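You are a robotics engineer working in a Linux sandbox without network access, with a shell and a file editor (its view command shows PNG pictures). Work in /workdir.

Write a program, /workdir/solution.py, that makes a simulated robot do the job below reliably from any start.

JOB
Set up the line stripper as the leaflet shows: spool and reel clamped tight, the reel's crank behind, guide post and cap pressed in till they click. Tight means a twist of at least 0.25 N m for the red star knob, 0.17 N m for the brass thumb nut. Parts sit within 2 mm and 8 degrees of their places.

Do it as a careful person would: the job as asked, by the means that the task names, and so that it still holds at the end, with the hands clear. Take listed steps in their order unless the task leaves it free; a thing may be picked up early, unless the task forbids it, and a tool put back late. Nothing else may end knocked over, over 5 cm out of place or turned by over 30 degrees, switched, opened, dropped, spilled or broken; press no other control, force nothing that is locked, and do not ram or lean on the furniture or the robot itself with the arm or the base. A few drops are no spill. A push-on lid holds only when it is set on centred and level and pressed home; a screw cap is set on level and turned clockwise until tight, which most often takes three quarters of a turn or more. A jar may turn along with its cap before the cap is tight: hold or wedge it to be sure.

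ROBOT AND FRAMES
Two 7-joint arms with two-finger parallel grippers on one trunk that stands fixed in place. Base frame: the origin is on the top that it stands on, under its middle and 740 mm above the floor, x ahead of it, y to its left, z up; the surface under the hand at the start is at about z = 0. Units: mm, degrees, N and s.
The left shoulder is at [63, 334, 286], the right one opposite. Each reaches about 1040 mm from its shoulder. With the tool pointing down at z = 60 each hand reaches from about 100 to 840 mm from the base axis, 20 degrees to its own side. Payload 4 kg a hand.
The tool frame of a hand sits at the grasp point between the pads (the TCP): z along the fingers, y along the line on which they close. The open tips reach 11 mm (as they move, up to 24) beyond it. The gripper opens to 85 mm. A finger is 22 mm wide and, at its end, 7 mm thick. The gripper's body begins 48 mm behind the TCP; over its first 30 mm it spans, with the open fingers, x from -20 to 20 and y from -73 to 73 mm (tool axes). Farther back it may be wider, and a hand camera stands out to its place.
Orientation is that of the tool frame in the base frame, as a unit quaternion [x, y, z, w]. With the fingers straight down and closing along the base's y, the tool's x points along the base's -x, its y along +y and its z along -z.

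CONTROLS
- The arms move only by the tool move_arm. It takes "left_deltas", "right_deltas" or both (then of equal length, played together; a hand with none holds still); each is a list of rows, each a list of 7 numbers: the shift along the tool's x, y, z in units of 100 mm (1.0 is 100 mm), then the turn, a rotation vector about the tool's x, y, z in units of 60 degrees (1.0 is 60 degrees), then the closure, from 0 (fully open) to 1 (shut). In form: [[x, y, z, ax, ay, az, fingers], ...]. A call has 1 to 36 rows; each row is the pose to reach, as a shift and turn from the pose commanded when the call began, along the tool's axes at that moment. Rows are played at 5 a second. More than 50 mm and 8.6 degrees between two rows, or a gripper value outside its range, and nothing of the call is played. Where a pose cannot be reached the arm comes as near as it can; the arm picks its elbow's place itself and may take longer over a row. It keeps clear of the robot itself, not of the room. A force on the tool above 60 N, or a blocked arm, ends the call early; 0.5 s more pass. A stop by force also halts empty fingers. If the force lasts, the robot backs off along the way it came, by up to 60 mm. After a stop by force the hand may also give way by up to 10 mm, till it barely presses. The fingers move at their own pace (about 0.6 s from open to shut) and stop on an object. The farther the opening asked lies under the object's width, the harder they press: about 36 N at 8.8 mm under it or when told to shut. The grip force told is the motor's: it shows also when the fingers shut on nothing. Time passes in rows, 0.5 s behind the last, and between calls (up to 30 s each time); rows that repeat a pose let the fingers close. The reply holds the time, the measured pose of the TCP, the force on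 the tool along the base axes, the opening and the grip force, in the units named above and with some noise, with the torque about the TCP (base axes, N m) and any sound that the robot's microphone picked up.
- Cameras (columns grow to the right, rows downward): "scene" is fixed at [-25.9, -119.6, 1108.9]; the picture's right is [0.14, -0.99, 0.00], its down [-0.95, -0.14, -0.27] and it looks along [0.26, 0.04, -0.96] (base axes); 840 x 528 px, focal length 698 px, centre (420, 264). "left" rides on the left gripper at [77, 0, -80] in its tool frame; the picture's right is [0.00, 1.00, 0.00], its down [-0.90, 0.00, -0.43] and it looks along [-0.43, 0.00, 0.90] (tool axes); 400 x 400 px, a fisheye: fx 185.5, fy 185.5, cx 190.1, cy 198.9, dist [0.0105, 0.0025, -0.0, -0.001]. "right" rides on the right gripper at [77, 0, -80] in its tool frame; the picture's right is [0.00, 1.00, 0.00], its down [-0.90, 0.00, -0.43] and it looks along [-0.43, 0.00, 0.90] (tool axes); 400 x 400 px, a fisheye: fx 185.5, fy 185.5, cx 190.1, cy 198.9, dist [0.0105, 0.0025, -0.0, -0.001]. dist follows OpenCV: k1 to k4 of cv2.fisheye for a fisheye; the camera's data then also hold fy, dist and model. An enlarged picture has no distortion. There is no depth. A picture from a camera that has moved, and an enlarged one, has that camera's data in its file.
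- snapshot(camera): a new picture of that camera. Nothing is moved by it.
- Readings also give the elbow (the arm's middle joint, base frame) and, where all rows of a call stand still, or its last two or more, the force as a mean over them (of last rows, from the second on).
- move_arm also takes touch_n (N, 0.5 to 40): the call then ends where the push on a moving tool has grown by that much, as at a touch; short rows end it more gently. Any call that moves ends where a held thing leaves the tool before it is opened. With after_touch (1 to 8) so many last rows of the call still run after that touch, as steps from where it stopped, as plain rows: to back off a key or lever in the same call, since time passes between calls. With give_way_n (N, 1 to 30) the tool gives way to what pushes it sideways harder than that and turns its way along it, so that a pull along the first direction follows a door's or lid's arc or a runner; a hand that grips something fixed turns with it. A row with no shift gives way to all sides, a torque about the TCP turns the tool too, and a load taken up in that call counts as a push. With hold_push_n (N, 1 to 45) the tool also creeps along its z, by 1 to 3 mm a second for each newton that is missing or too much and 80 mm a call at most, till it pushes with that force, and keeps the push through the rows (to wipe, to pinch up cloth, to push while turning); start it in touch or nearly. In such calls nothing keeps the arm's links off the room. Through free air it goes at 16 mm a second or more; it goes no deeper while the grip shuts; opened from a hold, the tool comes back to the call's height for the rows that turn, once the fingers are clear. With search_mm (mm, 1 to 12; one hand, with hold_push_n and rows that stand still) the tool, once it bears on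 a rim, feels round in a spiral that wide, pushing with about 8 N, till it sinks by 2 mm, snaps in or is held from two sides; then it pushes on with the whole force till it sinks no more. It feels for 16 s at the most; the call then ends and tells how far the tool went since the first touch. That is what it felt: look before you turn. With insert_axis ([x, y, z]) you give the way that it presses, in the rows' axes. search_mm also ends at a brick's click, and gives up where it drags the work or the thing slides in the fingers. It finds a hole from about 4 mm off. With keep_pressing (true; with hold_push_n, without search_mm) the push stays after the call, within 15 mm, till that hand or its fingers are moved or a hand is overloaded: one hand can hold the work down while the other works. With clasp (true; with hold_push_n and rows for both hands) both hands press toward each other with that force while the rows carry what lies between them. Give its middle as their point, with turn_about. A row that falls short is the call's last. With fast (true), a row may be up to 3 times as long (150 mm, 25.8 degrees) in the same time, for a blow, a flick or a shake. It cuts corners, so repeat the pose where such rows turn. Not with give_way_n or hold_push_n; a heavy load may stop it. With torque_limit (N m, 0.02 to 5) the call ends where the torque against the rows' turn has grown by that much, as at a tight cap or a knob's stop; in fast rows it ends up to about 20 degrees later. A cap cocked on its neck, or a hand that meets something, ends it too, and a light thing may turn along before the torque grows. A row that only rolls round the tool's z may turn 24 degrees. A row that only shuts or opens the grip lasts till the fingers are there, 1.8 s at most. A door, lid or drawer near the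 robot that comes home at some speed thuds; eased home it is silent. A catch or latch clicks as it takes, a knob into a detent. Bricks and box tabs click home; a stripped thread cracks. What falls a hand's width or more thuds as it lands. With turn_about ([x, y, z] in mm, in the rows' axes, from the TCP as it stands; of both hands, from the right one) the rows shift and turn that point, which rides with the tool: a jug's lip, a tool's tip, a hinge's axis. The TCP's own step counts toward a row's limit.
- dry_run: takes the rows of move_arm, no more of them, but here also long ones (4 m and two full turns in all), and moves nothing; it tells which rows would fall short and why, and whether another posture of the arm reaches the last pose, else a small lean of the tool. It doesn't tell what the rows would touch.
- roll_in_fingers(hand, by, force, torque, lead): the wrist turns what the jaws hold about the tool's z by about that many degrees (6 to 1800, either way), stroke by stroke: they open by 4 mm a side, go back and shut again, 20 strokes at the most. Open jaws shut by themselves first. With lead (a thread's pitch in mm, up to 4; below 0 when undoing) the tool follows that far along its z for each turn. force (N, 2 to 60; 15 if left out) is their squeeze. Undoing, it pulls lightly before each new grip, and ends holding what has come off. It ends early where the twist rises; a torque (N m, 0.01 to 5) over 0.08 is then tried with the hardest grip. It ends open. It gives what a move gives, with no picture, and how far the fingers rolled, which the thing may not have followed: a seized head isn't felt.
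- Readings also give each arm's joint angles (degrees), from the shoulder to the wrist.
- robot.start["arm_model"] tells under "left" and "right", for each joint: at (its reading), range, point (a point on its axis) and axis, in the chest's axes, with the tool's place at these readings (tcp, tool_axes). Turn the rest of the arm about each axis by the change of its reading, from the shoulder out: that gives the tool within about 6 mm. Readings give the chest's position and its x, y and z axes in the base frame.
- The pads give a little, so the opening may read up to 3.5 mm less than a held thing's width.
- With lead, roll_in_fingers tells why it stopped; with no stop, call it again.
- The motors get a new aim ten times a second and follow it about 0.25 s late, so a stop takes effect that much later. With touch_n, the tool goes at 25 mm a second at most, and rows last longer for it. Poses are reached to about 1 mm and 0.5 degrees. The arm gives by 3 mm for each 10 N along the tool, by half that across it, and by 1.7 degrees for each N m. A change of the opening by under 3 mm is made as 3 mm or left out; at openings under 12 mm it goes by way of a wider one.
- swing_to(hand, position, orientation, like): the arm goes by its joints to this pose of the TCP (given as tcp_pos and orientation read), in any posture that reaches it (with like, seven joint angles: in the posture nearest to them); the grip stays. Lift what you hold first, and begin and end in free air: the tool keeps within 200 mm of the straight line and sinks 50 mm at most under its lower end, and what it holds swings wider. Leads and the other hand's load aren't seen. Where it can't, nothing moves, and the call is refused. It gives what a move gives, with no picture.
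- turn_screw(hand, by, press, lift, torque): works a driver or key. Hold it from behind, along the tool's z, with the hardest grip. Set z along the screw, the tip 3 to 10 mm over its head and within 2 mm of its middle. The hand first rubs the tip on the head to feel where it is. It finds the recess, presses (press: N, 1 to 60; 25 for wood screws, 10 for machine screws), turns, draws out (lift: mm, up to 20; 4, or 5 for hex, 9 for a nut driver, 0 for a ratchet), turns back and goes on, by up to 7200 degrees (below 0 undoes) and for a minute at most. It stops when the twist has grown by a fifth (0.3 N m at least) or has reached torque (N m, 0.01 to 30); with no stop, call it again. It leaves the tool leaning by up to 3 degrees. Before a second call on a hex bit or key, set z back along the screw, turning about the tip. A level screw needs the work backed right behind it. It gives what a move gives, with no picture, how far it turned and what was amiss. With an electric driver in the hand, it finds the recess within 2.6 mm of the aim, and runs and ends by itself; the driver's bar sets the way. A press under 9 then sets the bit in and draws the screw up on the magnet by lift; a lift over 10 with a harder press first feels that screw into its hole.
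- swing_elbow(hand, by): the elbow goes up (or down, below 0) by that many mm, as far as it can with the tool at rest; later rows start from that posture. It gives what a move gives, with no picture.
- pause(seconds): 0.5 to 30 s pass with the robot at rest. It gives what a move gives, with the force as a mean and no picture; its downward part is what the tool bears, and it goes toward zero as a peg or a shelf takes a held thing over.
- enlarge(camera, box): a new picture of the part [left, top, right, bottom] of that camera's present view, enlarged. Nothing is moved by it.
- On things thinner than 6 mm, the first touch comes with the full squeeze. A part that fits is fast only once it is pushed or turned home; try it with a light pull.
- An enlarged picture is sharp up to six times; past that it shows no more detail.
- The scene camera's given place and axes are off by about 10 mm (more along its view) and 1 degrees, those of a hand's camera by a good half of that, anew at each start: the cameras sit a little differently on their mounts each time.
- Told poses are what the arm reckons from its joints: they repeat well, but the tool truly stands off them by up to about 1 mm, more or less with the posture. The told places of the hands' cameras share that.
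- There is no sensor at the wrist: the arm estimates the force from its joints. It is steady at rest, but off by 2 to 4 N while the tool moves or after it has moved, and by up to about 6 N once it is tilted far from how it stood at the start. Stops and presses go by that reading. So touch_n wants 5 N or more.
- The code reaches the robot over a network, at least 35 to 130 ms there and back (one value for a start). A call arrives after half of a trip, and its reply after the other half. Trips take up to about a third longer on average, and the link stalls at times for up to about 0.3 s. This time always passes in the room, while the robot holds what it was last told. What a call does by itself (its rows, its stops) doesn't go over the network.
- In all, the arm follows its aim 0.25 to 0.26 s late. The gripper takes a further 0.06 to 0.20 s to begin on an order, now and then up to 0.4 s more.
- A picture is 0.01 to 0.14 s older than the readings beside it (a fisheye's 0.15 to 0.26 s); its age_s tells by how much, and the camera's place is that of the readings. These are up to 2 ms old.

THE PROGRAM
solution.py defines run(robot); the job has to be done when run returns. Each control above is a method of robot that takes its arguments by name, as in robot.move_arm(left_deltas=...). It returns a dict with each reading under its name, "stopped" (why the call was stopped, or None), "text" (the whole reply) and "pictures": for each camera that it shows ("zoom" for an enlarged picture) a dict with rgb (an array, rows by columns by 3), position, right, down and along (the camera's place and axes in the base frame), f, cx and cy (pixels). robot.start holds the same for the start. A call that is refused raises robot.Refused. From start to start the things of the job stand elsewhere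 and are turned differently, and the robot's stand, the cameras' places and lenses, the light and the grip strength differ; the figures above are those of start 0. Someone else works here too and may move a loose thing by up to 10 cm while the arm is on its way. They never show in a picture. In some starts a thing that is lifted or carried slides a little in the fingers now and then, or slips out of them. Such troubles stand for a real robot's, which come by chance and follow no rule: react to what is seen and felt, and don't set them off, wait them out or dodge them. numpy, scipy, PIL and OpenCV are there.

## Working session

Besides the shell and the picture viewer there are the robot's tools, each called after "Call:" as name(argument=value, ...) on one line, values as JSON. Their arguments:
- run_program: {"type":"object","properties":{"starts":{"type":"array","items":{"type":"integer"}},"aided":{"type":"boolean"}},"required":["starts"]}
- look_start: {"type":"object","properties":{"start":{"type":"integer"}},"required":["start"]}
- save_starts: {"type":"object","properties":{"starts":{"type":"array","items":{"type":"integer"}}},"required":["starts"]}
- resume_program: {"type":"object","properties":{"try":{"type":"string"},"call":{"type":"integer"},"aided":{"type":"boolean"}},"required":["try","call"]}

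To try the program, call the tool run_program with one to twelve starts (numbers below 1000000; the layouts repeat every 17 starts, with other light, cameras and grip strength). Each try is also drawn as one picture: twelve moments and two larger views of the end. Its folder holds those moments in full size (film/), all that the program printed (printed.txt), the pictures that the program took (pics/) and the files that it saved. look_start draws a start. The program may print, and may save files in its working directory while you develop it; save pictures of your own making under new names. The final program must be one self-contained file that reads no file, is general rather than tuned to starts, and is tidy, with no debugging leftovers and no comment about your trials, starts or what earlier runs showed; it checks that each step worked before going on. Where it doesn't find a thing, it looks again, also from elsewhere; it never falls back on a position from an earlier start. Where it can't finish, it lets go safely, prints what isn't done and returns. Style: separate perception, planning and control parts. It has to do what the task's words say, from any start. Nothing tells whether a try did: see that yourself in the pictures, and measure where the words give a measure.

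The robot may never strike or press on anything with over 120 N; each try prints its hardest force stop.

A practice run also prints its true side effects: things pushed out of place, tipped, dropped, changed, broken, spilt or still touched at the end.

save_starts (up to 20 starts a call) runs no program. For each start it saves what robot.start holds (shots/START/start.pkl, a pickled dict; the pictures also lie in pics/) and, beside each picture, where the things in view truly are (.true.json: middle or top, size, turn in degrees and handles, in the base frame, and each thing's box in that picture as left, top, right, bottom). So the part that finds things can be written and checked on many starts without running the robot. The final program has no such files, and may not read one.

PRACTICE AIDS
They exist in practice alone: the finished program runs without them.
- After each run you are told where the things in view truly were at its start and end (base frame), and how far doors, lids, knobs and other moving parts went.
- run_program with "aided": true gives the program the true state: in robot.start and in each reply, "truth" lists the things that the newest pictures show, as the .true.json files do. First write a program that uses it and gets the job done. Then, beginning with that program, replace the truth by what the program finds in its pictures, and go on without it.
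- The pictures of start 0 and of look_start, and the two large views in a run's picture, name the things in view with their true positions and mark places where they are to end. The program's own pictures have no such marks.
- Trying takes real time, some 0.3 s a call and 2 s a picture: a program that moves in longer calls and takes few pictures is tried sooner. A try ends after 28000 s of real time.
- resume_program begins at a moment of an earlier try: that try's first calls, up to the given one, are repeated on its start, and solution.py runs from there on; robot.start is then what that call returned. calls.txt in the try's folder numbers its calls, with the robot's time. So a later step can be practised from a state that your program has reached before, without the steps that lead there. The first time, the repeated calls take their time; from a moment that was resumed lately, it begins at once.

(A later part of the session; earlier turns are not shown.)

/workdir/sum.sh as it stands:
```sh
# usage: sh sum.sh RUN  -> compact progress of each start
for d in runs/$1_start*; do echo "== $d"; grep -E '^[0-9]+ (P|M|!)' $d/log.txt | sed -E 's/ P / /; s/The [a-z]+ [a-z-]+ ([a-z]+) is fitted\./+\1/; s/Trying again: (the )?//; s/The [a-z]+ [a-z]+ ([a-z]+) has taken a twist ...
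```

Call:
run_program(starts=[0,3,4,2,14,16], aided=true)

```text
start 0: the program ran to its end; ended at 838 s after 417 calls; force stops 0; side effects: none; picture: runs/019_start0/film.png
truly, at the start (base frame, mm): silver drive plate middle [293.0, 362.0, 15.0], turned 67.0 degrees; cream take-up spool middle [484.0, 352.0, 50.0], turned 150.0 degrees; black clamp disc middle [194.0, 123.0, 14.0], turned -134.0 degrees; brass guide roller middle [486.0, 23.0, 15.0], turned -91.0 degrees; small braid reel middle [347.0, -375.0, 59.0], turned -67.0 degrees; black foot clamp middle [240.0, -390.0, 15.0], turned -67.0 degrees; black foot clamp middle [277.0, -478.0, 15.0], turned -67.0 degrees; red star knob middle [421.0, 203.0, 8.0], turned 5.0 degrees; steel guide post middle [437.0, 68.0, 65.0], turned -93.0 degrees; blue roller cap middle [432.0, -140.0, 8.0], turned -44.0 degrees; brass thumb nut middle [443.0, -234.0, 7.0], turned 128.0 degrees; brass thumb nut middle [369.0, -486.0, 17.0], turned 43.0 degrees; leaflet middle [594.0, 0.0, 133.0], turned -90.0 degrees; parts board middle [297.0, -418.0, 8.0], turned -67.0 degrees; parts board middle [433.0, -2.0, 15.0], turned -93.0 degrees
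truly, at the end (base frame, mm): silver drive plate middle [285.0, 155.0, 65.0], turned 90.0 degrees; cream take-up spool middle [284.0, 155.0, 110.0], turned 90.0 degrees; black clamp disc middle [285.0, 155.0, 155.0], turned 160.0 degrees; brass guide roller middle [339.0, -34.0, 22.0], turned -121.0 degrees; small braid reel middle [347.0, -375.0, 59.0], turned -67.0 degrees; black foot clamp middle [240.0, -390.0, 15.0], turned -67.0 degrees; black foot clamp middle [277.0, -478.0, 15.0], turned -67.0 degrees; red star knob middle [285.0, 155.0, 168.0], turned -4.0 degrees; steel guide post middle [330.0, 50.0, 71.0], turned -93.0 degrees; blue roller cap middle [432.0, -140.0, 8.0], turned -44.0 degrees; brass thumb nut middle [443.0, -234.0, 7.0], turned 128.0 degrees; brass thumb nut middle [369.0, -486.0, 17.0], turned 43.0 degrees; parts board middle [433.0, -2.0, 15.0], turned -93.0 degrees; leaflet middle [594.0, 0.0, 133.0], turned -90.0 degrees; parts board middle [297.0, -418.0, 8.0], turned -67.0 degrees

start 3: the program ran to its end; ended at 1865 s after 869 calls; force stops 0; side effects: none; picture: runs/019_start3/film.png
truly, at the start (base frame, mm): silver drive plate middle [343.0, 205.0, 14.0], turned -77.0 degrees; cream take-up spool middle [460.0, 256.0, 50.0], turned 101.0 degrees; black clamp disc middle [144.0, 73.0, 5.0], turned 148.0 degrees; brass guide roller middle [431.0, 136.0, 10.0], turned 65.0 degrees; small braid reel middle [472.0, -436.0, 59.0], turned -94.0 degrees; black foot clamp middle [369.0, -401.0, 15.0], turned -94.0 degrees; black foot clamp middle [362.0, -497.0, 15.0], turned -94.0 degrees; red star knob middle [277.0, 462.0, 8.0], turned 27.0 degrees; steel guide post middle [412.0, 37.0, 65.0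], turned -85.0 degrees; blue roller cap middle [445.0, -167.0, 8.0], turned 130.0 degrees; brass thumb nut middle [337.0, -337.0, 9.0], turned -27.0 degrees; brass thumb nut middle [173.0, -457.0, 7.0], turned 144.0 degrees; leaflet middle [585.0, -75.0, 133.0], turned -89.0 degrees; parts board middle [419.0, -33.0, 15.0], turned -85.0 degrees; parts board middle [360.0, 310.0, 5.0], turned -90.0 degrees
truly, at the end (base frame, mm): silver drive plate middle [285.0, 105.0, 65.0], turned -90.0 degrees; cream take-up spool middle [285.0, 105.0, 110.0], turned 90.0 degrees; black clamp disc middle [285.0, 104.0, 155.0], turned 163.0 degrees; brass guide roller middle [330.0, 0.0, 101.0], turned 58.0 degrees; small braid reel middle [277.0, -155.0, 71.0], turned -90.0 degrees; black foot clamp middle [260.0, -73.0, 33.0], turned -90.0 degrees; black foot clamp middle [260.0, -237.0, 33.0], turned -89.0 degrees; red star knob middle [285.0, 105.0, 168.0], turned -5.0 degrees; steel guide post middle [330.0, 0.0, 71.0], turned -107.0 degrees; blue roller cap middle [330.0, 0.0, 120.0], turned 55.0 degrees; brass thumb nut middle [260.0, -73.0, 45.0], turned -48.0 degrees; brass thumb nut middle [260.0, -237.0, 45.0], turned 116.0 degrees; rinse bottle middle [413.0, 640.0, 52.0], turned -90.0 degrees; parts board middle [408.0, -452.0, 8.0], turned -94.0 degrees; washer tin middle [341.0, 630.0, 21.0], turned -90.0 degrees; parts board middle [360.0, 310.0, 5.0], turned -90.0 degrees

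start 4: the program ran to its end; ended at 1679 s after 795 calls; force stops 0; side effects: none; picture: runs/019_start4/film.png
truly, at the start (base frame, mm): silver drive plate middle [179.0, -99.0, 11.0], turned 127.0 degrees; cream take-up spool middle [295.0, 153.0, 50.0], turned -22.0 degrees; black clamp disc middle [118.0, 126.0, 15.0], turned -137.0 degrees; brass guide roller middle [180.0, -299.0, 15.0], turned 91.0 degrees; small braid reel middle [527.0, -537.0, 59.0], turned 34.0 degrees; black foot clamp middle [382.0, -511.0, 15.0], turned -88.0 degrees; black foot clamp middle [369.0, -594.0, 15.0], turned -10.0 degrees; red star knob middle [571.0, 92.0, 8.0], turned -62.0 degrees; steel guide post middle [444.0, -34.0, 65.0], turned -90.0 degrees; blue roller cap middle [439.0, -174.0, 18.0], turned -70.0 degrees; brass thumb nut middle [191.0, -683.0, 7.0], turned -13.0 degrees; brass thumb nut middle [306.0, -699.0, 7.0], turned 72.0 degrees; leaflet middle [591.0, -195.0, 133.0], turned -90.0 degrees; parts board middle [426.0, -557.0, 8.0], turned -88.0 degrees; parts board middle [443.0, -104.0, 15.0], turned -90.0 degrees
truly, at the end (base frame, mm): silver drive plate middle [285.0, -45.0, 65.0], turned -180.0 degrees; cream take-up spool middle [285.0, -45.0, 110.0], turned 0.0 degrees; black clamp disc middle [285.0, -45.0, 155.0], turned -78.0 degrees; brass guide roller middle [330.0, -150.0, 101.0], turned 159.0 degrees; small braid reel middle [277.0, -304.0, 71.0], turned -90.0 degrees; black foot clamp middle [260.0, -223.0, 33.0], turned -90.0 degrees; black foot clamp middle [261.0, -387.0, 33.0], turned -84.0 degrees; red star knob middle [285.0, -45.0, 168.0], turned -127.0 degrees; steel guide post middle [330.0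, -150.0, 71.0], turned -105.0 degrees; blue roller cap middle [330.0, -150.0, 120.0], turned -84.0 degrees; brass thumb nut middle [260.0, -223.0, 45.0], turned 35.0 degrees; brass thumb nut middle [260.0, -387.0, 45.0], turned 73.0 degrees; rinse bottle middle [413.0, 490.0, 52.0], turned -90.0 degrees; washer tin middle [341.0, 480.0, 21.0], turned -90.0 degrees; grease tub middle [341.0, 565.0, 24.0], turned -90.0 degrees; oil bottle middle [413.0, 575.0, 35.0], turned -90.0 degrees

start 2: the program ran to its end; ended at 1632 s after 789 calls; force stops 0; side effects: none; picture: runs/019_start2/film.png
truly, at the start (base frame, mm): silver drive plate middle [232.0, 308.0, 15.0], turned -18.0 degrees; cream take-up spool middle [412.0, 307.0, 48.0], turned -13.0 degrees; black clamp disc middle [292.0, 468.0, 15.0], turned -21.0 degrees; brass guide roller middle [418.0, -214.0, 10.0], turned 42.0 degrees; small braid reel middle [568.0, -356.0, 59.0], turned 123.0 degrees; black foot clamp middle [429.0, -317.0, 15.0], turned -91.0 degrees; black foot clamp middle [428.0, -413.0, 15.0], turned -91.0 degrees; red star knob middle [457.0, 471.0, 10.0], turned 47.0 degrees; steel guide post middle [435.0, 70.0, 65.0], turned -90.0 degrees; blue roller cap middle [406.0, -160.0, 8.0], turned -58.0 degrees; brass thumb nut middle [320.0, -245.0, 7.0], turned -13.0 degrees; brass thumb nut middle [313.0, -93.0, 19.0], turned -124.0 degrees; leaflet middle [588.0, -22.0, 133.0], turned -93.0 degrees; parts board middle [435.0, 0.0, 15.0], turned -90.0 degrees; parts board middle [470.0, -366.0, 8.0], turned -91.0 degrees
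truly, at the end (base frame, mm): silver drive plate middle [285.0, 156.0, 65.0], turned 0.0 degrees; cream take-up spool middle [285.0, 155.0, 110.0], turned 0.0 degrees; black clamp disc middle [285.0, 154.0, 155.0], turned -37.0 degrees; brass guide roller middle [330.0, 50.0, 101.0], turned 57.0 degrees; small braid reel middle [278.0, -105.0, 71.0], turned -90.0 degrees; black foot clamp middle [260.0, -23.0, 33.0], turned -90.0 degrees; black foot clamp middle [260.0, -186.0, 33.0], turned -90.0 degrees; red star knob middle [285.0, 155.0, 168.0], turned -3.0 degrees; steel guide post middle [330.0, 50.0, 71.0], turned -90.0 degrees; blue roller cap middle [330.0, 50.0, 120.0], turned -55.0 degrees; brass thumb nut middle [260.0, -187.0, 45.0], turned -26.0 degrees; brass thumb nut middle [260.0, -23.0, 45.0], turned -122.0 degrees; parts board middle [331.0, 404.0, 5.0], turned -74.0 degrees; rinse bottle middle [413.0, 690.0, 52.0], turned -90.0 degrees; parts board middle [470.0, -366.0, 8.0], turned -91.0 degrees; washer tin middle [341.0, 680.0, 21.0], turned -90.0 degrees

start 14: the program ran to its end; ended at 1612 s after 782 calls; force stops 0; side effects: none; picture: runs/019_start14/film.png
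truly, at the start (base frame, mm): silver drive plate middle [246.0, 164.0, 17.0], turned 89.0 degrees; cream take-up spool middle [528.0, 421.0, 50.0], turned -128.0 degrees; black clamp disc middle [232.0, 537.0, 5.0], turned -5.0 degrees; brass guide roller middle [316.0, -45.0, 22.0], turned 124.0 degrees; small braid reel middle [351.0, -262.0, 59.0], turned 51.0 degrees; black foot clamp middle [220.0, -242.0, 15.0], turned -86.0 degrees; black foot clamp middle [226.0, -338.0, 15.0], turned -86.0 degrees; red star knob middle [393.0, 563.0, 15.0], turned 160.0 degrees; steel guide post middle [428.0, 194.0, 65.0], turned -91.0 degrees; blue roller cap middle [409.0, -61.0, 8.0], turned -162.0 degrees; brass thumb nut middle [163.0, -351.0, 17.0], turned 46.0 degrees; brass thumb nut middle [231.0, -148.0, 7.0], turned -89.0 degrees; leaflet middle [594.0, 84.0, 133.0], turned -92.0 degrees; parts board middle [265.0, -287.0, 8.0], turned -86.0 degrees; parts board middle [426.0, 124.0, 15.0], turned -91.0 degrees
truly, at the end (base frame, mm): silver drive plate middle [285.0, 255.0, 65.0], turned 90.0 degrees; cream take-up spool middle [285.0, 255.0, 110.0], turned 180.0 degrees; black clamp disc middle [285.0, 256.0, 155.0], turned -124.0 degrees; brass guide roller middle [330.0, 151.0, 101.0], turned 124.0 degrees; small braid reel middle [278.0, -5.0, 71.0], turned -91.0 degrees; black foot clamp middle [260.0, 77.0, 33.0], turned -90.0 degrees; black foot clamp middle [260.0, -86.0, 33.0], turned 91.0 degrees; red star knob middle [285.0, 255.0, 168.0], turned 117.0 degrees; steel guide post middle [330.0, 150.0, 71.0], turned -105.0 degrees; blue roller cap middle [330.0, 150.0, 120.0], turned -116.0 degrees; brass thumb nut middle [260.0, -87.0, 45.0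], turned -1.0 degrees; brass thumb nut middle [260.0, 77.0, 45.0], turned -104.0 degrees; parts board middle [265.0, -287.0, 8.0], turned -86.0 degrees; parts board middle [456.0, 467.0, 5.0], turned -79.0 degrees; rinse bottle middle [413.0, 790.0, 52.0], turned -90.0 degrees

start 16: the program ran to its end; ended at 1680 s after 802 calls; force stops 0; side effects: none; picture: runs/019_start16/film.png
truly, at the start (base frame, mm): silver drive plate middle [231.0, 477.0, 5.0], turned -134.0 degrees; cream take-up spool middle [365.0, 186.0, 47.0], turned -15.0 degrees; black clamp disc middle [196.0, 367.0, 15.0], turned -11.0 degrees; brass guide roller middle [265.0, -32.0, 22.0], turned 96.0 degrees; small braid reel middle [460.0, -419.0, 59.0], turned 121.0 degrees; black foot clamp middle [309.0, -381.0, 15.0], turned 77.0 degrees; black foot clamp middle [315.0, -462.0, 15.0], turned -92.0 degrees; red star knob middle [276.0, 349.0, 18.0], turned -2.0 degrees; steel guide post middle [396.0, 44.0, 65.0], turned -99.0 degrees; blue roller cap middle [370.0, -94.0, 18.0], turned -79.0 degrees; brass thumb nut middle [112.0, -477.0, 7.0], turned 56.0 degrees; brass thumb nut middle [184.0, -295.0, 7.0], turned 82.0 degrees; leaflet middle [544.0, -50.0, 133.0], turned -90.0 degrees; parts board middle [385.0, -25.0, 15.0], turned -99.0 degrees; parts board middle [310.0, 310.0, 5.0], turned -90.0 degrees; parts board middle [359.0, -416.0, 8.0], turned -92.0 degrees
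truly, at the end (base frame, mm): silver drive plate middle [235.0, 105.0, 65.0], turned -89.0 degrees; cream take-up spool middle [235.0, 105.0, 110.0], turned -1.0 degrees; black clamp disc middle [235.0, 106.0, 155.0], turned 4.0 degrees; brass guide roller middle [280.0, 0.0, 101.0], turned 110.0 degrees; small braid reel middle [227.0, -154.0, 71.0], turned -90.0 degrees; black foot clamp middle [210.0, -73.0, 33.0], turned 89.0 degrees; black foot clamp middle [210.0, -237.0, 33.0], turned -90.0 degrees; red star knob middle [235.0, 105.0, 168.0], turned -6.0 degrees; steel guide post middle [280.0, 0.0, 71.0], turned -99.0 degrees; blue roller cap middle [280.0, 0.0, 120.0], turned -48.0 degrees; brass thumb nut middle [210.0, -237.0, 45.0], turned 55.0 degrees; brass thumb nut middle [210.0, -73.0, 45.0], turned 87.0 degrees; rinse bottle middle [363.0, 640.0, 52.0], turned -90.0 degrees; parts board middle [359.0, -416.0, 8.0], turned -92.0 degrees; washer tin middle [291.0, 630.0, 21.0], turned -90.0 degrees
```

```bash
cd /workdir && sh sum.sh 019 && wc -l src/*.py && tail -30 runs/019_start0/log.txt
```

```text
== runs/019_start0
 |274 +plate |348 +spool |418 +disc |625 tw 0.66 |640 +knob |709 +post |838 A view is left out: the left arm has no free way. |838 left arm has no free way. |838 A view is left out: the left arm has no free way. |838 left arm has no free way. |838 A view is left out: the left arm has no free way. |838 left arm has no free way. |838 A view is left out: the left arm has no free way. |838 left arm has no free way. |838 A view is left out: the left arm has no free way. |838 left arm has no free way. |838 A view is left out: the left arm has no free way. |838 left arm has no free way. |838 !FAILED |838 +roller |838 A view is left out: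 the left arm has no free way. |838 left arm has no free way. |838 A view is left out: the left arm has no free way. |838 left arm has no free way. |838 A view is left out: the left arm has no free way. |838 left arm has no free way. |838 A view is left out: the left arm has no free way. |838 left arm has no free way. |838 A view is left out: the left arm has no free way. |838 left arm has no free way. |838 A view is left out: the left arm has no free way. |838 left arm has no free way. |838 A view is left out: the left arm has no free way. |838 left arm has no free way. |838 !FAILED |838 +cap |838 A view is left out: the left arm has no free way. |838 left arm has no free way. |838 A view is left out: the left arm has no free way. |838 left arm has no free way. |838 A view is left out: the left arm has no free way. |838 left arm has no free way. |838
== runs/019_start14
 |240 +plate |310 +spool |366 +disc |568 tw 0.47 |577 +knob |646 +post |704 +roller |780 +cap |846 +reel |932 +clampx2 |1233 tw 0.19 |1249 +nut |1590 tw 0.19 |1604 +nut |1612 The stripper is set up. |1612 wall 04:58:44 1969.79
== runs/019_start16
 |206 M plate [231. 477. 5.] [313. 490. 5.] |206 plate is not where it was. |287 plate was no longer in its place. |349 +plate |417 +spool |484 +disc |686 tw 0.65 |700 +knob |769 +post |828 +roller |911 +cap |990 +reel |1066 +clampx2 |1368 tw 0.25 |1382 +nut |1660 tw 0.24 |1671 +nut |1680 The stripper is set up. |1680 wall 04:59:24 1999.80
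== runs/019_start2
 |258 +plate |326 +spool |382 +disc |577 tw 0.47 |592 +knob |660 +post |723 +roller |746 M cap [406. -160. 8.] [396. -215. 8.] |746 cap is not where it was. |792 cap was no longer in its place. |865 +cap |986 +reel |1044 +clampx2 |1323 tw 0.22 |1338 +nut |1618 tw 0.24 |1628 +nut |1632 The stripper is set up. |1632 wall 04:58:55 1971.05
== runs/019_start3
 |286 +plate |364 +spool |444 +disc |639 tw 0.52 |653 +knob |726 +post |781 +roller |905 cap was no longer in its place. |1010 !REFUSED 481 swing_to it found no way there; nothing moved {'hand': 'right', 'position': [339.7998807033349, -100.18230358823004, 73.46171649870269], 'like': [-1.4889990357552327, 44.54932226663857, 0.0, 138.2704012957811, -90.8782729834231, 49.98496585836009, 3.6815025061720448], 'orientation': [-0.6408563820557883, 0.6408563820557889, 0.29883623873011983, 0.2988362387301199]} |1113 +cap |1185 +reel |1242 +clampx2 |1561 tw 0.19 |1574 +nut |1850 tw 0.23 |1858 +nut |1865 The stripper is set up. |1865 wall 05:05:08 2353.81
== runs/019_start4
 |251 +plate |294 fingers have missed the spool. |297 M spool [295. 153. 50.] [232. 162. 50.] |372 spool was no longer in its place. |446 +spool |498 +disc |713 tw 0.54 |726 +knob |811 +post |858 !REFUSED 420 swing_to it found no way there; nothing moved {'hand': 'right', 'position': [335.6145917360058, -247.20178917425534, 97.57741907297608], 'like': [-30.424134549436282, 35.15350690136467, 0.0, 142.74017028284038, -72.57606081211081, 45.5957023240065, -2.842635311052591], 'orientation': [-0.5624222244434798, 0.732962913144534, 0.2329629131445341, 0.3036031793409591]} |940 +roller |1018 +cap |1084 +reel |1140 +clampx2 |1424 tw 0.27 |1440 +nut |1665 tw 0.19 |1673 +nut |1679 The stripper is set up. |1679 wall 05:00:33 2078.39
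   359 src/a_geometry.py
   225 src/b_models.py
   171 src/c_cameras.py
   336 src/d_finding.py
   206 src/e_planning.py
   299 src/f_grasping.py
   283 src/g_control.py
   345 src/h_job.py
  2224 total

838 STATE 417
838 P The brass thumb nut is fitted.
838 P A view is left out: the left arm has no free way.
838 P Trying again: the left arm has no free way.
838 P A view is left out: the left arm has no free way.
838 P Trying again: the left arm has no free way.
838 P A view is left out: the left arm has no free way.
838 P Trying again: the left arm has no free way.
838 P A view is left out: the left arm has no free way.
838 P Trying again: the left arm has no free way.
838 P A view is left out: the left arm has no free way.
838 P Trying again: the left arm has no free way.
838 P A view is left out: the left arm has no free way.
838 P Trying again: the left arm has no free way.
838 P A view is left out: the left arm has no free way.
838 P Trying again: the left arm has no free way.
838 !FAILED Traceback (most recent call last):
 File "solution.py", line 2307, in _ds2
 try: _ds(s,*a)
   ~~~^^^^^^
 File "solution.py", line 2119, in _do_step
 raise Trouble(f"the {kind.name} cannot be fitted")
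<run_path>.Trouble: the brass thumb nut cannot be fitted

838 STATE 417
838 P The brass thumb nut is fitted.
838 P Stopped: the left arm has no free way.
838 P Not fitted: brass guide roller, blue roller cap, small braid reel, black foot clamp, black foot clamp, brass thumb nut, brass thumb nut.
838 P wall 04:44:57 1142.44
```

```bash
cd /workdir && cat tmp/drops.txt | head -80
```

```text
spool 90 0 130 r30(55,35) r15(0,0) 9s
spool 90 0 20 NONE 14s
spool 163 0 20 NONE 10s
spool 163 0 130 r27(54,20) l29(55,35) r16(0,0) 18s
spool 180 0 20 NONE 16s
spool 180 0 130 NONE 11s
knob 180 0 20 r44(40,50) r46(35,55) r14(0,0) 12s
knob 90 30 20 NONE 2s
knob 90 30 130 r41(45,45) r14(0,0) 3s
post 90 0 20 NONE 2s
post 90 0 130 r28(45,45) 0s
knob 180 0 130 r44(45,45) r41(40,50) r14(0,0) 13s
roller 90 0 20 l29(40,50) r13(0,0) 11s
roller 90 0 130 r28(55,35) r13(0,0) 11s
cap 90 0 20 NONE 2s
cap 90 0 130 r42(45,45) l17(0,0) 20s
cap 180 0 20 r39(55,35) r35(50,40) l17(0,0) 46s
nut 180 0 20 r46(45,45) r33(35,55) r15(0,0) 35s
cap 180 0 130 r39(55,35) r36(40,50) l17(0,0) 63s
nut 90 0 20 NONE 4s
nut 180 0 130 r46(45,45) r33(35,55) r15(0,0) 87s
nut 38 0 20 l21(18,20) 7s
nut 38 0 130 l21(23,15) 10s
clamp 90 90 20 l48(40,50) r23(0,0) 16s
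clamp 90 90 130 r47(40,50) r23(0,0) 23s
clamp 90 0 20 l32(40,50) r23(0,0) 13s
nut 90 0 130 r52(42,50) r15(0,0) 159s
clamp 90 0 130 r31(55,35) r23(0,0) 14s
plate 90 0 20 l32(40,50) r26(30,30) 90s
reel 90 -90 20 NONE 2s
reel 90 -90 130 r23(50,40) l16(5,5) 3s
reel 72 0 20 NONE 0s
reel 72 0 130 NONE 0s
reel 65 90 20 NONE 1s
reel 65 90 130 r19(55,10) 0s
plate 90 0 130 r31(45,45) r26(30,30) 90s
```

```bash
cd /workdir && cat src/a_geometry.py
```

```text
"""Sets up the line stripper as its leaflet shows.

Parts of the program: geometry and models, perception, planning, control, and the job itself.
Lengths are in mm, angles in degrees; a pose is a 4 x 4 matrix in the base frame.
"""
import itertools
import math
from collections import Counter
from dataclasses import dataclass
from functools import cached_property, lru_cache

import cv2
import numpy as np
from scipy.optimize import least_squares
from scipy.spatial.transform import Rotation

# ======================================================================================
# Geometry
# ======================================================================================

UP = np.array([0.0, 0.0, 1.0])


def pose(at=(0, 0, 0), yaw=0.0, pitch=0.0, roll=0.0):
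    (cy, sy), (cp, sp), (cr, sr) = ((math.cos(angle), math.sin(angle)) for angle in map(math.radians, (yaw, pitch, roll)))
    return np.array([[cy * cp, cy * sp * sr - sy * cr, cy * sp * cr + sy * sr, at[0]],
                     [sy * cp, sy * sp * sr + cy * cr, sy * sp * cr - cy * sr, at[1]],
                     [-sp, cp * sr, cp * cr, at[2]],
                     [0, 0, 0, 1]])


def twist(shift, turn):
    """The pose made of a shift and a rotation vector."""
    result = pose(shift)
    result[:3, :3] = Rotation.from_rotvec(turn, degrees=True).as_matrix()
    return result


def inverse(frame):
    result = np.eye(4)
    result[:3, :3] = frame[:3, :3].T
    result[:3, 3] = -frame[:3, 3] @ frame[:3, :3]
    return result


def apply(frame, points):
    return np.asarray(points, float) @ frame[:3, :3].T + frame[:3, 3]


def shifted(frame, by):
    return pose(by) @ frame


def turned_about(frame, point, yaw):
    return pose(point, yaw) @ pose(-point) @ frame


def turn_of(frame):
    return Rotation.from_matrix(frame[:3, :3]).as_rotvec(degrees=True)


def length(vectors):
    return np.linalg.norm(vectors, axis=-1)


def unit(vectors):
    return vectors / np.maximum(length(vectors), 1e-9)[..., None]


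def wrap(angle, period=360):
    return (angle + period / 2) % period - period / 2


def bearing(vector):
    return math.degrees(math.atan2(vector[1], vector[0]))


def heading(angle):
    angle = np.radians(angle)
    return np.stack([np.cos(angle), np.sin(angle), 0 * angle], axis=-1)


def angle_between(a, b):
    return float(np.degrees(np.arccos(np.clip(unit(a) @ unit(b), -1, 1))))


def tilt_of(frame):
    return angle_between(frame[:3, 2], UP)


def lean_of(axis):
    """The rotation vector that takes the vertical to this axis."""
    return unit(np.array([-axis[1], axis[0], 0.0])) * angle_between(axis, UP)


def yaw_of(frame):
    """The turn about the vertical that is left once the frame's lean is taken out."""
    return bearing([frame[0, 0] + frame[1, 1], frame[1, 0] - frame[0, 1]])


def grid(*axes):
    return np.stack(np.meshgrid(*axes, indexing="ij"), axis=-1).reshape(-1, len(axes)).astype(float)


def spread(half, step):
    """The middles of equal pieces of -half..half, each at most a step long."""
    count = max(1, int(np.ceil(2 * half / step)))
    return (np.arange(count) + 0.5) * 2 * half / count - half


class Solids:
    """A set of boxes and cylinders, each given by its frame and its half sizes."""

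    def __init__(self, frames=(), halves=(), rounds=(), bevels=()):
        self.frames = np.reshape(frames, (-1, 4, 4))
        self.halves = np.reshape(halves, (-1, 3)).astype(float)
        self.rounds = np.array(rounds, bool)
        self.bevels = np.array(bevels, float)

    def _fields(self):
        return self.frames, self.halves, self.rounds, self.bevels

    def __add__(self, other):
        return Solids(*(np.concatenate(pair) for pair in zip(self._fields(), other._fields())))

    def __iter__(self):
        return zip(*self._fields())

    def only(self, chosen):
        return Solids(*(field[chosen] for field in self._fields()))

    def moved(self, frame):
        return Solids(frame @ self.frames, self.halves, self.rounds, self.bevels)

    @property
    def tops(self):
        return self.frames[:, 2, 3] + (np.abs(self.frames[:, 2, :3]) * self.halves).sum(axis=1)

    def _local(self, points):
        return (np.reshape(points, (1, -1, 3)) - self.frames[:, None, :3, 3]) @ self.frames[:, :3, :3]

    def distances(self, points):
        local = self._local(points)
        beyond = np.abs(local) - self.halves[:, None]
        beyond[self.rounds, :, 0] = length(local[self.rounds, :, :2]) - self.halves[self.rounds, :1]
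        beyond[self.rounds, :, 1] = -1e6
        deepest = np.maximum(np.maximum(beyond[..., 0], beyond[..., 1]), beyond[..., 2])
        return length(np.maximum(beyond, 0)) + np.minimum(deepest, 0)

    def distance(self, points):
        """Each point's distance from the nearest solid, negative inside it."""
        return self.distances(points).min(axis=0, initial=1e6)

    def near(self, points, radius):
        return self.only(self.distances(points).min(axis=1) < radius)

    def heights(self, points, levels):
        """Under each point, the highest of these levels at which a solid ends."""
        heights = np.zeros(len(points))
        for level in sorted(levels):
            ending = self.only(np.abs(self.tops - level) < 0.9)
            heights[ending.distance(points * (1, 1, 0) + UP * (level - 2.5)) < 0.5] = level
        return heights

    def hide(self, eye, points):
        """For each point, whether a solid stands between it and the eye."""
        start = self._local(eye)
        way = self._local(points) - start + 1e-9
        halves = self.halves[:, None] - 0.3
        first, second = (-halves - start) / way, (halves - start) / way
        enter, leave = np.minimum(first, second), np.maximum(first, second)
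        start, way = start[self.rounds, :, :2], way[self.rounds, :, :2]
        speed = (way ** 2).sum(axis=-1)
        nearest = -(start * way).sum(axis=-1) / speed
        chord = nearest ** 2 - ((start ** 2).sum(axis=-1) - halves[self.rounds, :, 0] ** 2) / speed
        chord = np.sign(chord) * np.sqrt(np.abs(chord))
        enter[self.rounds, :, :2] = (nearest - chord)[..., None]
        leave[self.rounds, :, :2] = (nearest + chord)[..., None]
        return (enter.max(axis=-1, initial=0) < leave.min(axis=-1, initial=1)).any(axis=0)


def joined(many):
    return sum(many, Solids())


def box(x, y, z):
    """A box from its three ranges; a single number stands for minus to plus that much."""
    ends = np.array([(-span, span) if np.isscalar(span) else sorted(span) for span in (x, y, z)])
    return Solids([pose(ends.mean(axis=1))], [np.ptp(ends, axis=1) / 2], [False], [0])


def cylinder(radius, z, at=(0, 0), bevel=0.0):
    halves = (radius, radius, abs(z[1] - z[0]) / 2)
    return Solids([pose((*at, np.mean(z)))], [halves], [True], [bevel])


def drum(radius, y, at, bevel=0.0):
    """A cylinder along y, whose axis goes through at = (x, z)."""
    return cylinder(radius, y, (at[0], -at[1]), bevel).moved(pose(roll=-90))


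class Edges:
    """Samples of edges: the point, the tangent and the normals of the two faces that meet there.

    A smooth sample lies on a round face and shows only where it is on the outline.
    """

    def __init__(self, points, tangents, first, second, smooth=False):
        self.points = np.asarray(points, float)
        self.tangents, self.first, self.second = (
            np.broadcast_to(vectors, self.points.shape) for vectors in (tangents, first, second))
        self.smooth = np.broadcast_to(smooth, len(self.points))

    def _fields(self):
        return self.points, self.tangents, self.first, self.second, self.smooth

    @staticmethod
    def join(many):
        return Edges(*(np.concatenate(fields) for fields in zip(*(one._fields() for one in many))))

    def only(self, chosen):
        return Edges(*(field[chosen] for field in self._fields()))

    def at_most(self, count):
        return self.only(np.argsort(np.arange(len(self.points)) * 0.618034 % 1)[:count])

    def moved(self, frame):
        turn = frame[:3, :3].T
        return Edges(apply(frame, self.points), self.tangents @ turn, self.first @ turn,
                     self.second @ turn, self.smooth)

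    def facing(self, eye):
        sight = eye - self.points
        first, second = (sight * self.first).sum(axis=1) > 0, (sight * self.second).sum(axis=1) > 0
        return self.only(np.where(self.smooth, first ^ second, first | second))


def rim_edges(radius, z, step, slopes=(0, 0)):
    """A circle about z; slopes are the angles of its two faces' normals, from up to outward."""
    outward = heading(np.degrees(spread(np.pi, min(0.5, step / radius))))
    normals = [outward * np.sin(slope) + UP * np.cos(slope) for slope in np.radians(slopes)]
    return Edges(outward * radius + UP * z, np.cross(UP, outward), *normals)


def cylinder_edges(halves, bevel, step):
    radius, _, half = halves
    rims = [(radius, half, (0, 90)), (radius, -half, (90, 180))]
    if bevel:
        rims = [(radius - bevel, half, (0, 45)), (radius, half - bevel, (45, 90)),
                (radius, bevel - half, (90, 135)), (radius - bevel, -half, (135, 180))]
    angles, heights = grid(np.arange(0, 360, 15), spread(half - bevel, step)).T
    sides = Edges(heading(angles) * radius + np.outer(heights, UP), UP,
                  heading(angles - 7.5), heading(angles + 7.5), True)
    return Edges.join([rim_edges(r, z, step, slopes) for r, z, slopes in rims] + [sides])


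def box_edges(halves, step):
    edges = []
    for along, first, second in itertools.product(range(3), (-1, 1), (-1, 1)):
        axes = np.roll(np.eye(3), -along, axis=0) * [[1], [first], [second]]
        points = np.outer(spread(halves[along], step), axes[0]) + (axes[1] + axes[2]) * halves
        edges.append(Edges(points, *axes))
    return Edges.join(edges)


def face_points(halves, is_round, step):
    """Points spread over the faces of one solid, with their normals."""
    points, normals = [], []
    for axis, side in itertools.product([2] if is_round else range(3), (-1, 1)):
        face = grid(*([side * half] if k == axis else spread(half, step) for k, half in enumerate(halves)))
        if is_round:
            face = face[length(face[:, :2]) < 0.9 * halves[0]]
        points.append(face)
        normals.append(np.tile(side * np.eye(3)[axis], (len(face), 1)))
    if is_round:
        angles, heights = grid(np.degrees(spread(np.pi, step / halves[0])), spread(halves[2], step)).T
        points.append(heading(angles) * halves[0] + np.outer(heights, UP))
        normals.append(heading(angles))
    normals = np.concatenate(normals)
    return Edges(np.concatenate(points), normals, normals, normals)


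@dataclass(frozen=True)
class Hole:
    """The mouth of a round or square hole in a level face."""
    width: float
    at: tuple
    square: bool = False
    below: bool = False

    def edges(self, step):
        if self.square:
            side = Edges(grid([self.width / 2], spread(self.width / 2, step / 2), [0]), (0, 1, 0), UP, UP)
            mouth = Edges.join([side.moved(pose(yaw=yaw)) for yaw in (0, 90, 180, 270)])
        else:
            mouth = rim_edges(self.width / 2, 0, step / 2)
        return mouth.moved(pose(self.at, roll=180 * self.below))


def through(width, height, square=False):
    return Hole(width, (0, 0, height), square), Hole(width, (0, 0, 0), square, below=True)


@dataclass(eq=False)
class Shape:
    """What a thing looks like. Its origin is under its middle, as it stands upright."""
    solids: Solids
    colour: str
    step: float                 # spacing of its edge samples
    period: float = 0           # the turn about z after which it looks the same; 0 if it is round
    holes: tuple = ()
    painted: tuple = None       # which solids have the colour, if not all
    sunk: float = 0             # how much of its foot may stand in a hole

    @cached_property
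    def edges(self):
        edges = Edges.join([
            (cylinder_edges(halves, bevel, self.step) if is_round else box_edges(halves, self.step)).moved(frame)
            for frame, halves, is_round, bevel in self.solids])
        covered = sum(self.solids.distance(edges.points + 0.4 * (a * edges.first + b * edges.second)) < -0.1
                      for a, b in ((1, -1), (-1, 1), (1, 1)))
        square = np.abs((edges.first * edges.second).sum(axis=1)) < 0.1
        real = np.where(square, covered % 2 == 0, self.solids.distance(edges.points) > -0.1)
        return Edges.join([edges.only(real)] + [hole.edges(self.step) for hole in self.holes])

    @cached_property
    def skin(self):
        """Points of the faces that have the shape's colour."""
        solids = self.solids if self.painted is None else self.solids.only(list(self.painted))
        skin = Edges.join([face_points(halves, is_round, 2 * self.step).moved(frame)
                           for frame, halves, is_round, _ in solids])
        bare = self.solids.distance(skin.points + 0.4 * skin.first) > 0
        for hole in self.holes:
            bare &= length(skin.points - hole.at) > 0.7 * hole.width
        return skin.only(bare)

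    @cached_property
    def middle(self):
        return (self.edges.points.min(axis=0) + self.edges.points.max(axis=0)) / 2

    @cached_property
    def heart(self):
        """The middle of what has the shape's colour."""
        return (self.skin.points.min(axis=0) + self.skin.points.max(axis=0)) / 2

    @cached_property
    def radius(self):
        return float(length(self.edges.points - self.middle).max())

    def resting_axis(self, frame):
        """Its direction that would be vertical if it lay on its nearest face or side."""
        up = frame[2, :3]
        if abs(up[2]) > 0.7 or self.period > 90:
            return frame[:3, :3] @ unit(up * (np.abs(up) == np.abs(up).max()))
        return frame[:3, :3] @ unit(up * (1, 1, 0))

    def lowest(self, frame):
        return float((self.edges.points @ frame[2, :3]).min() + frame[2, 3])
```

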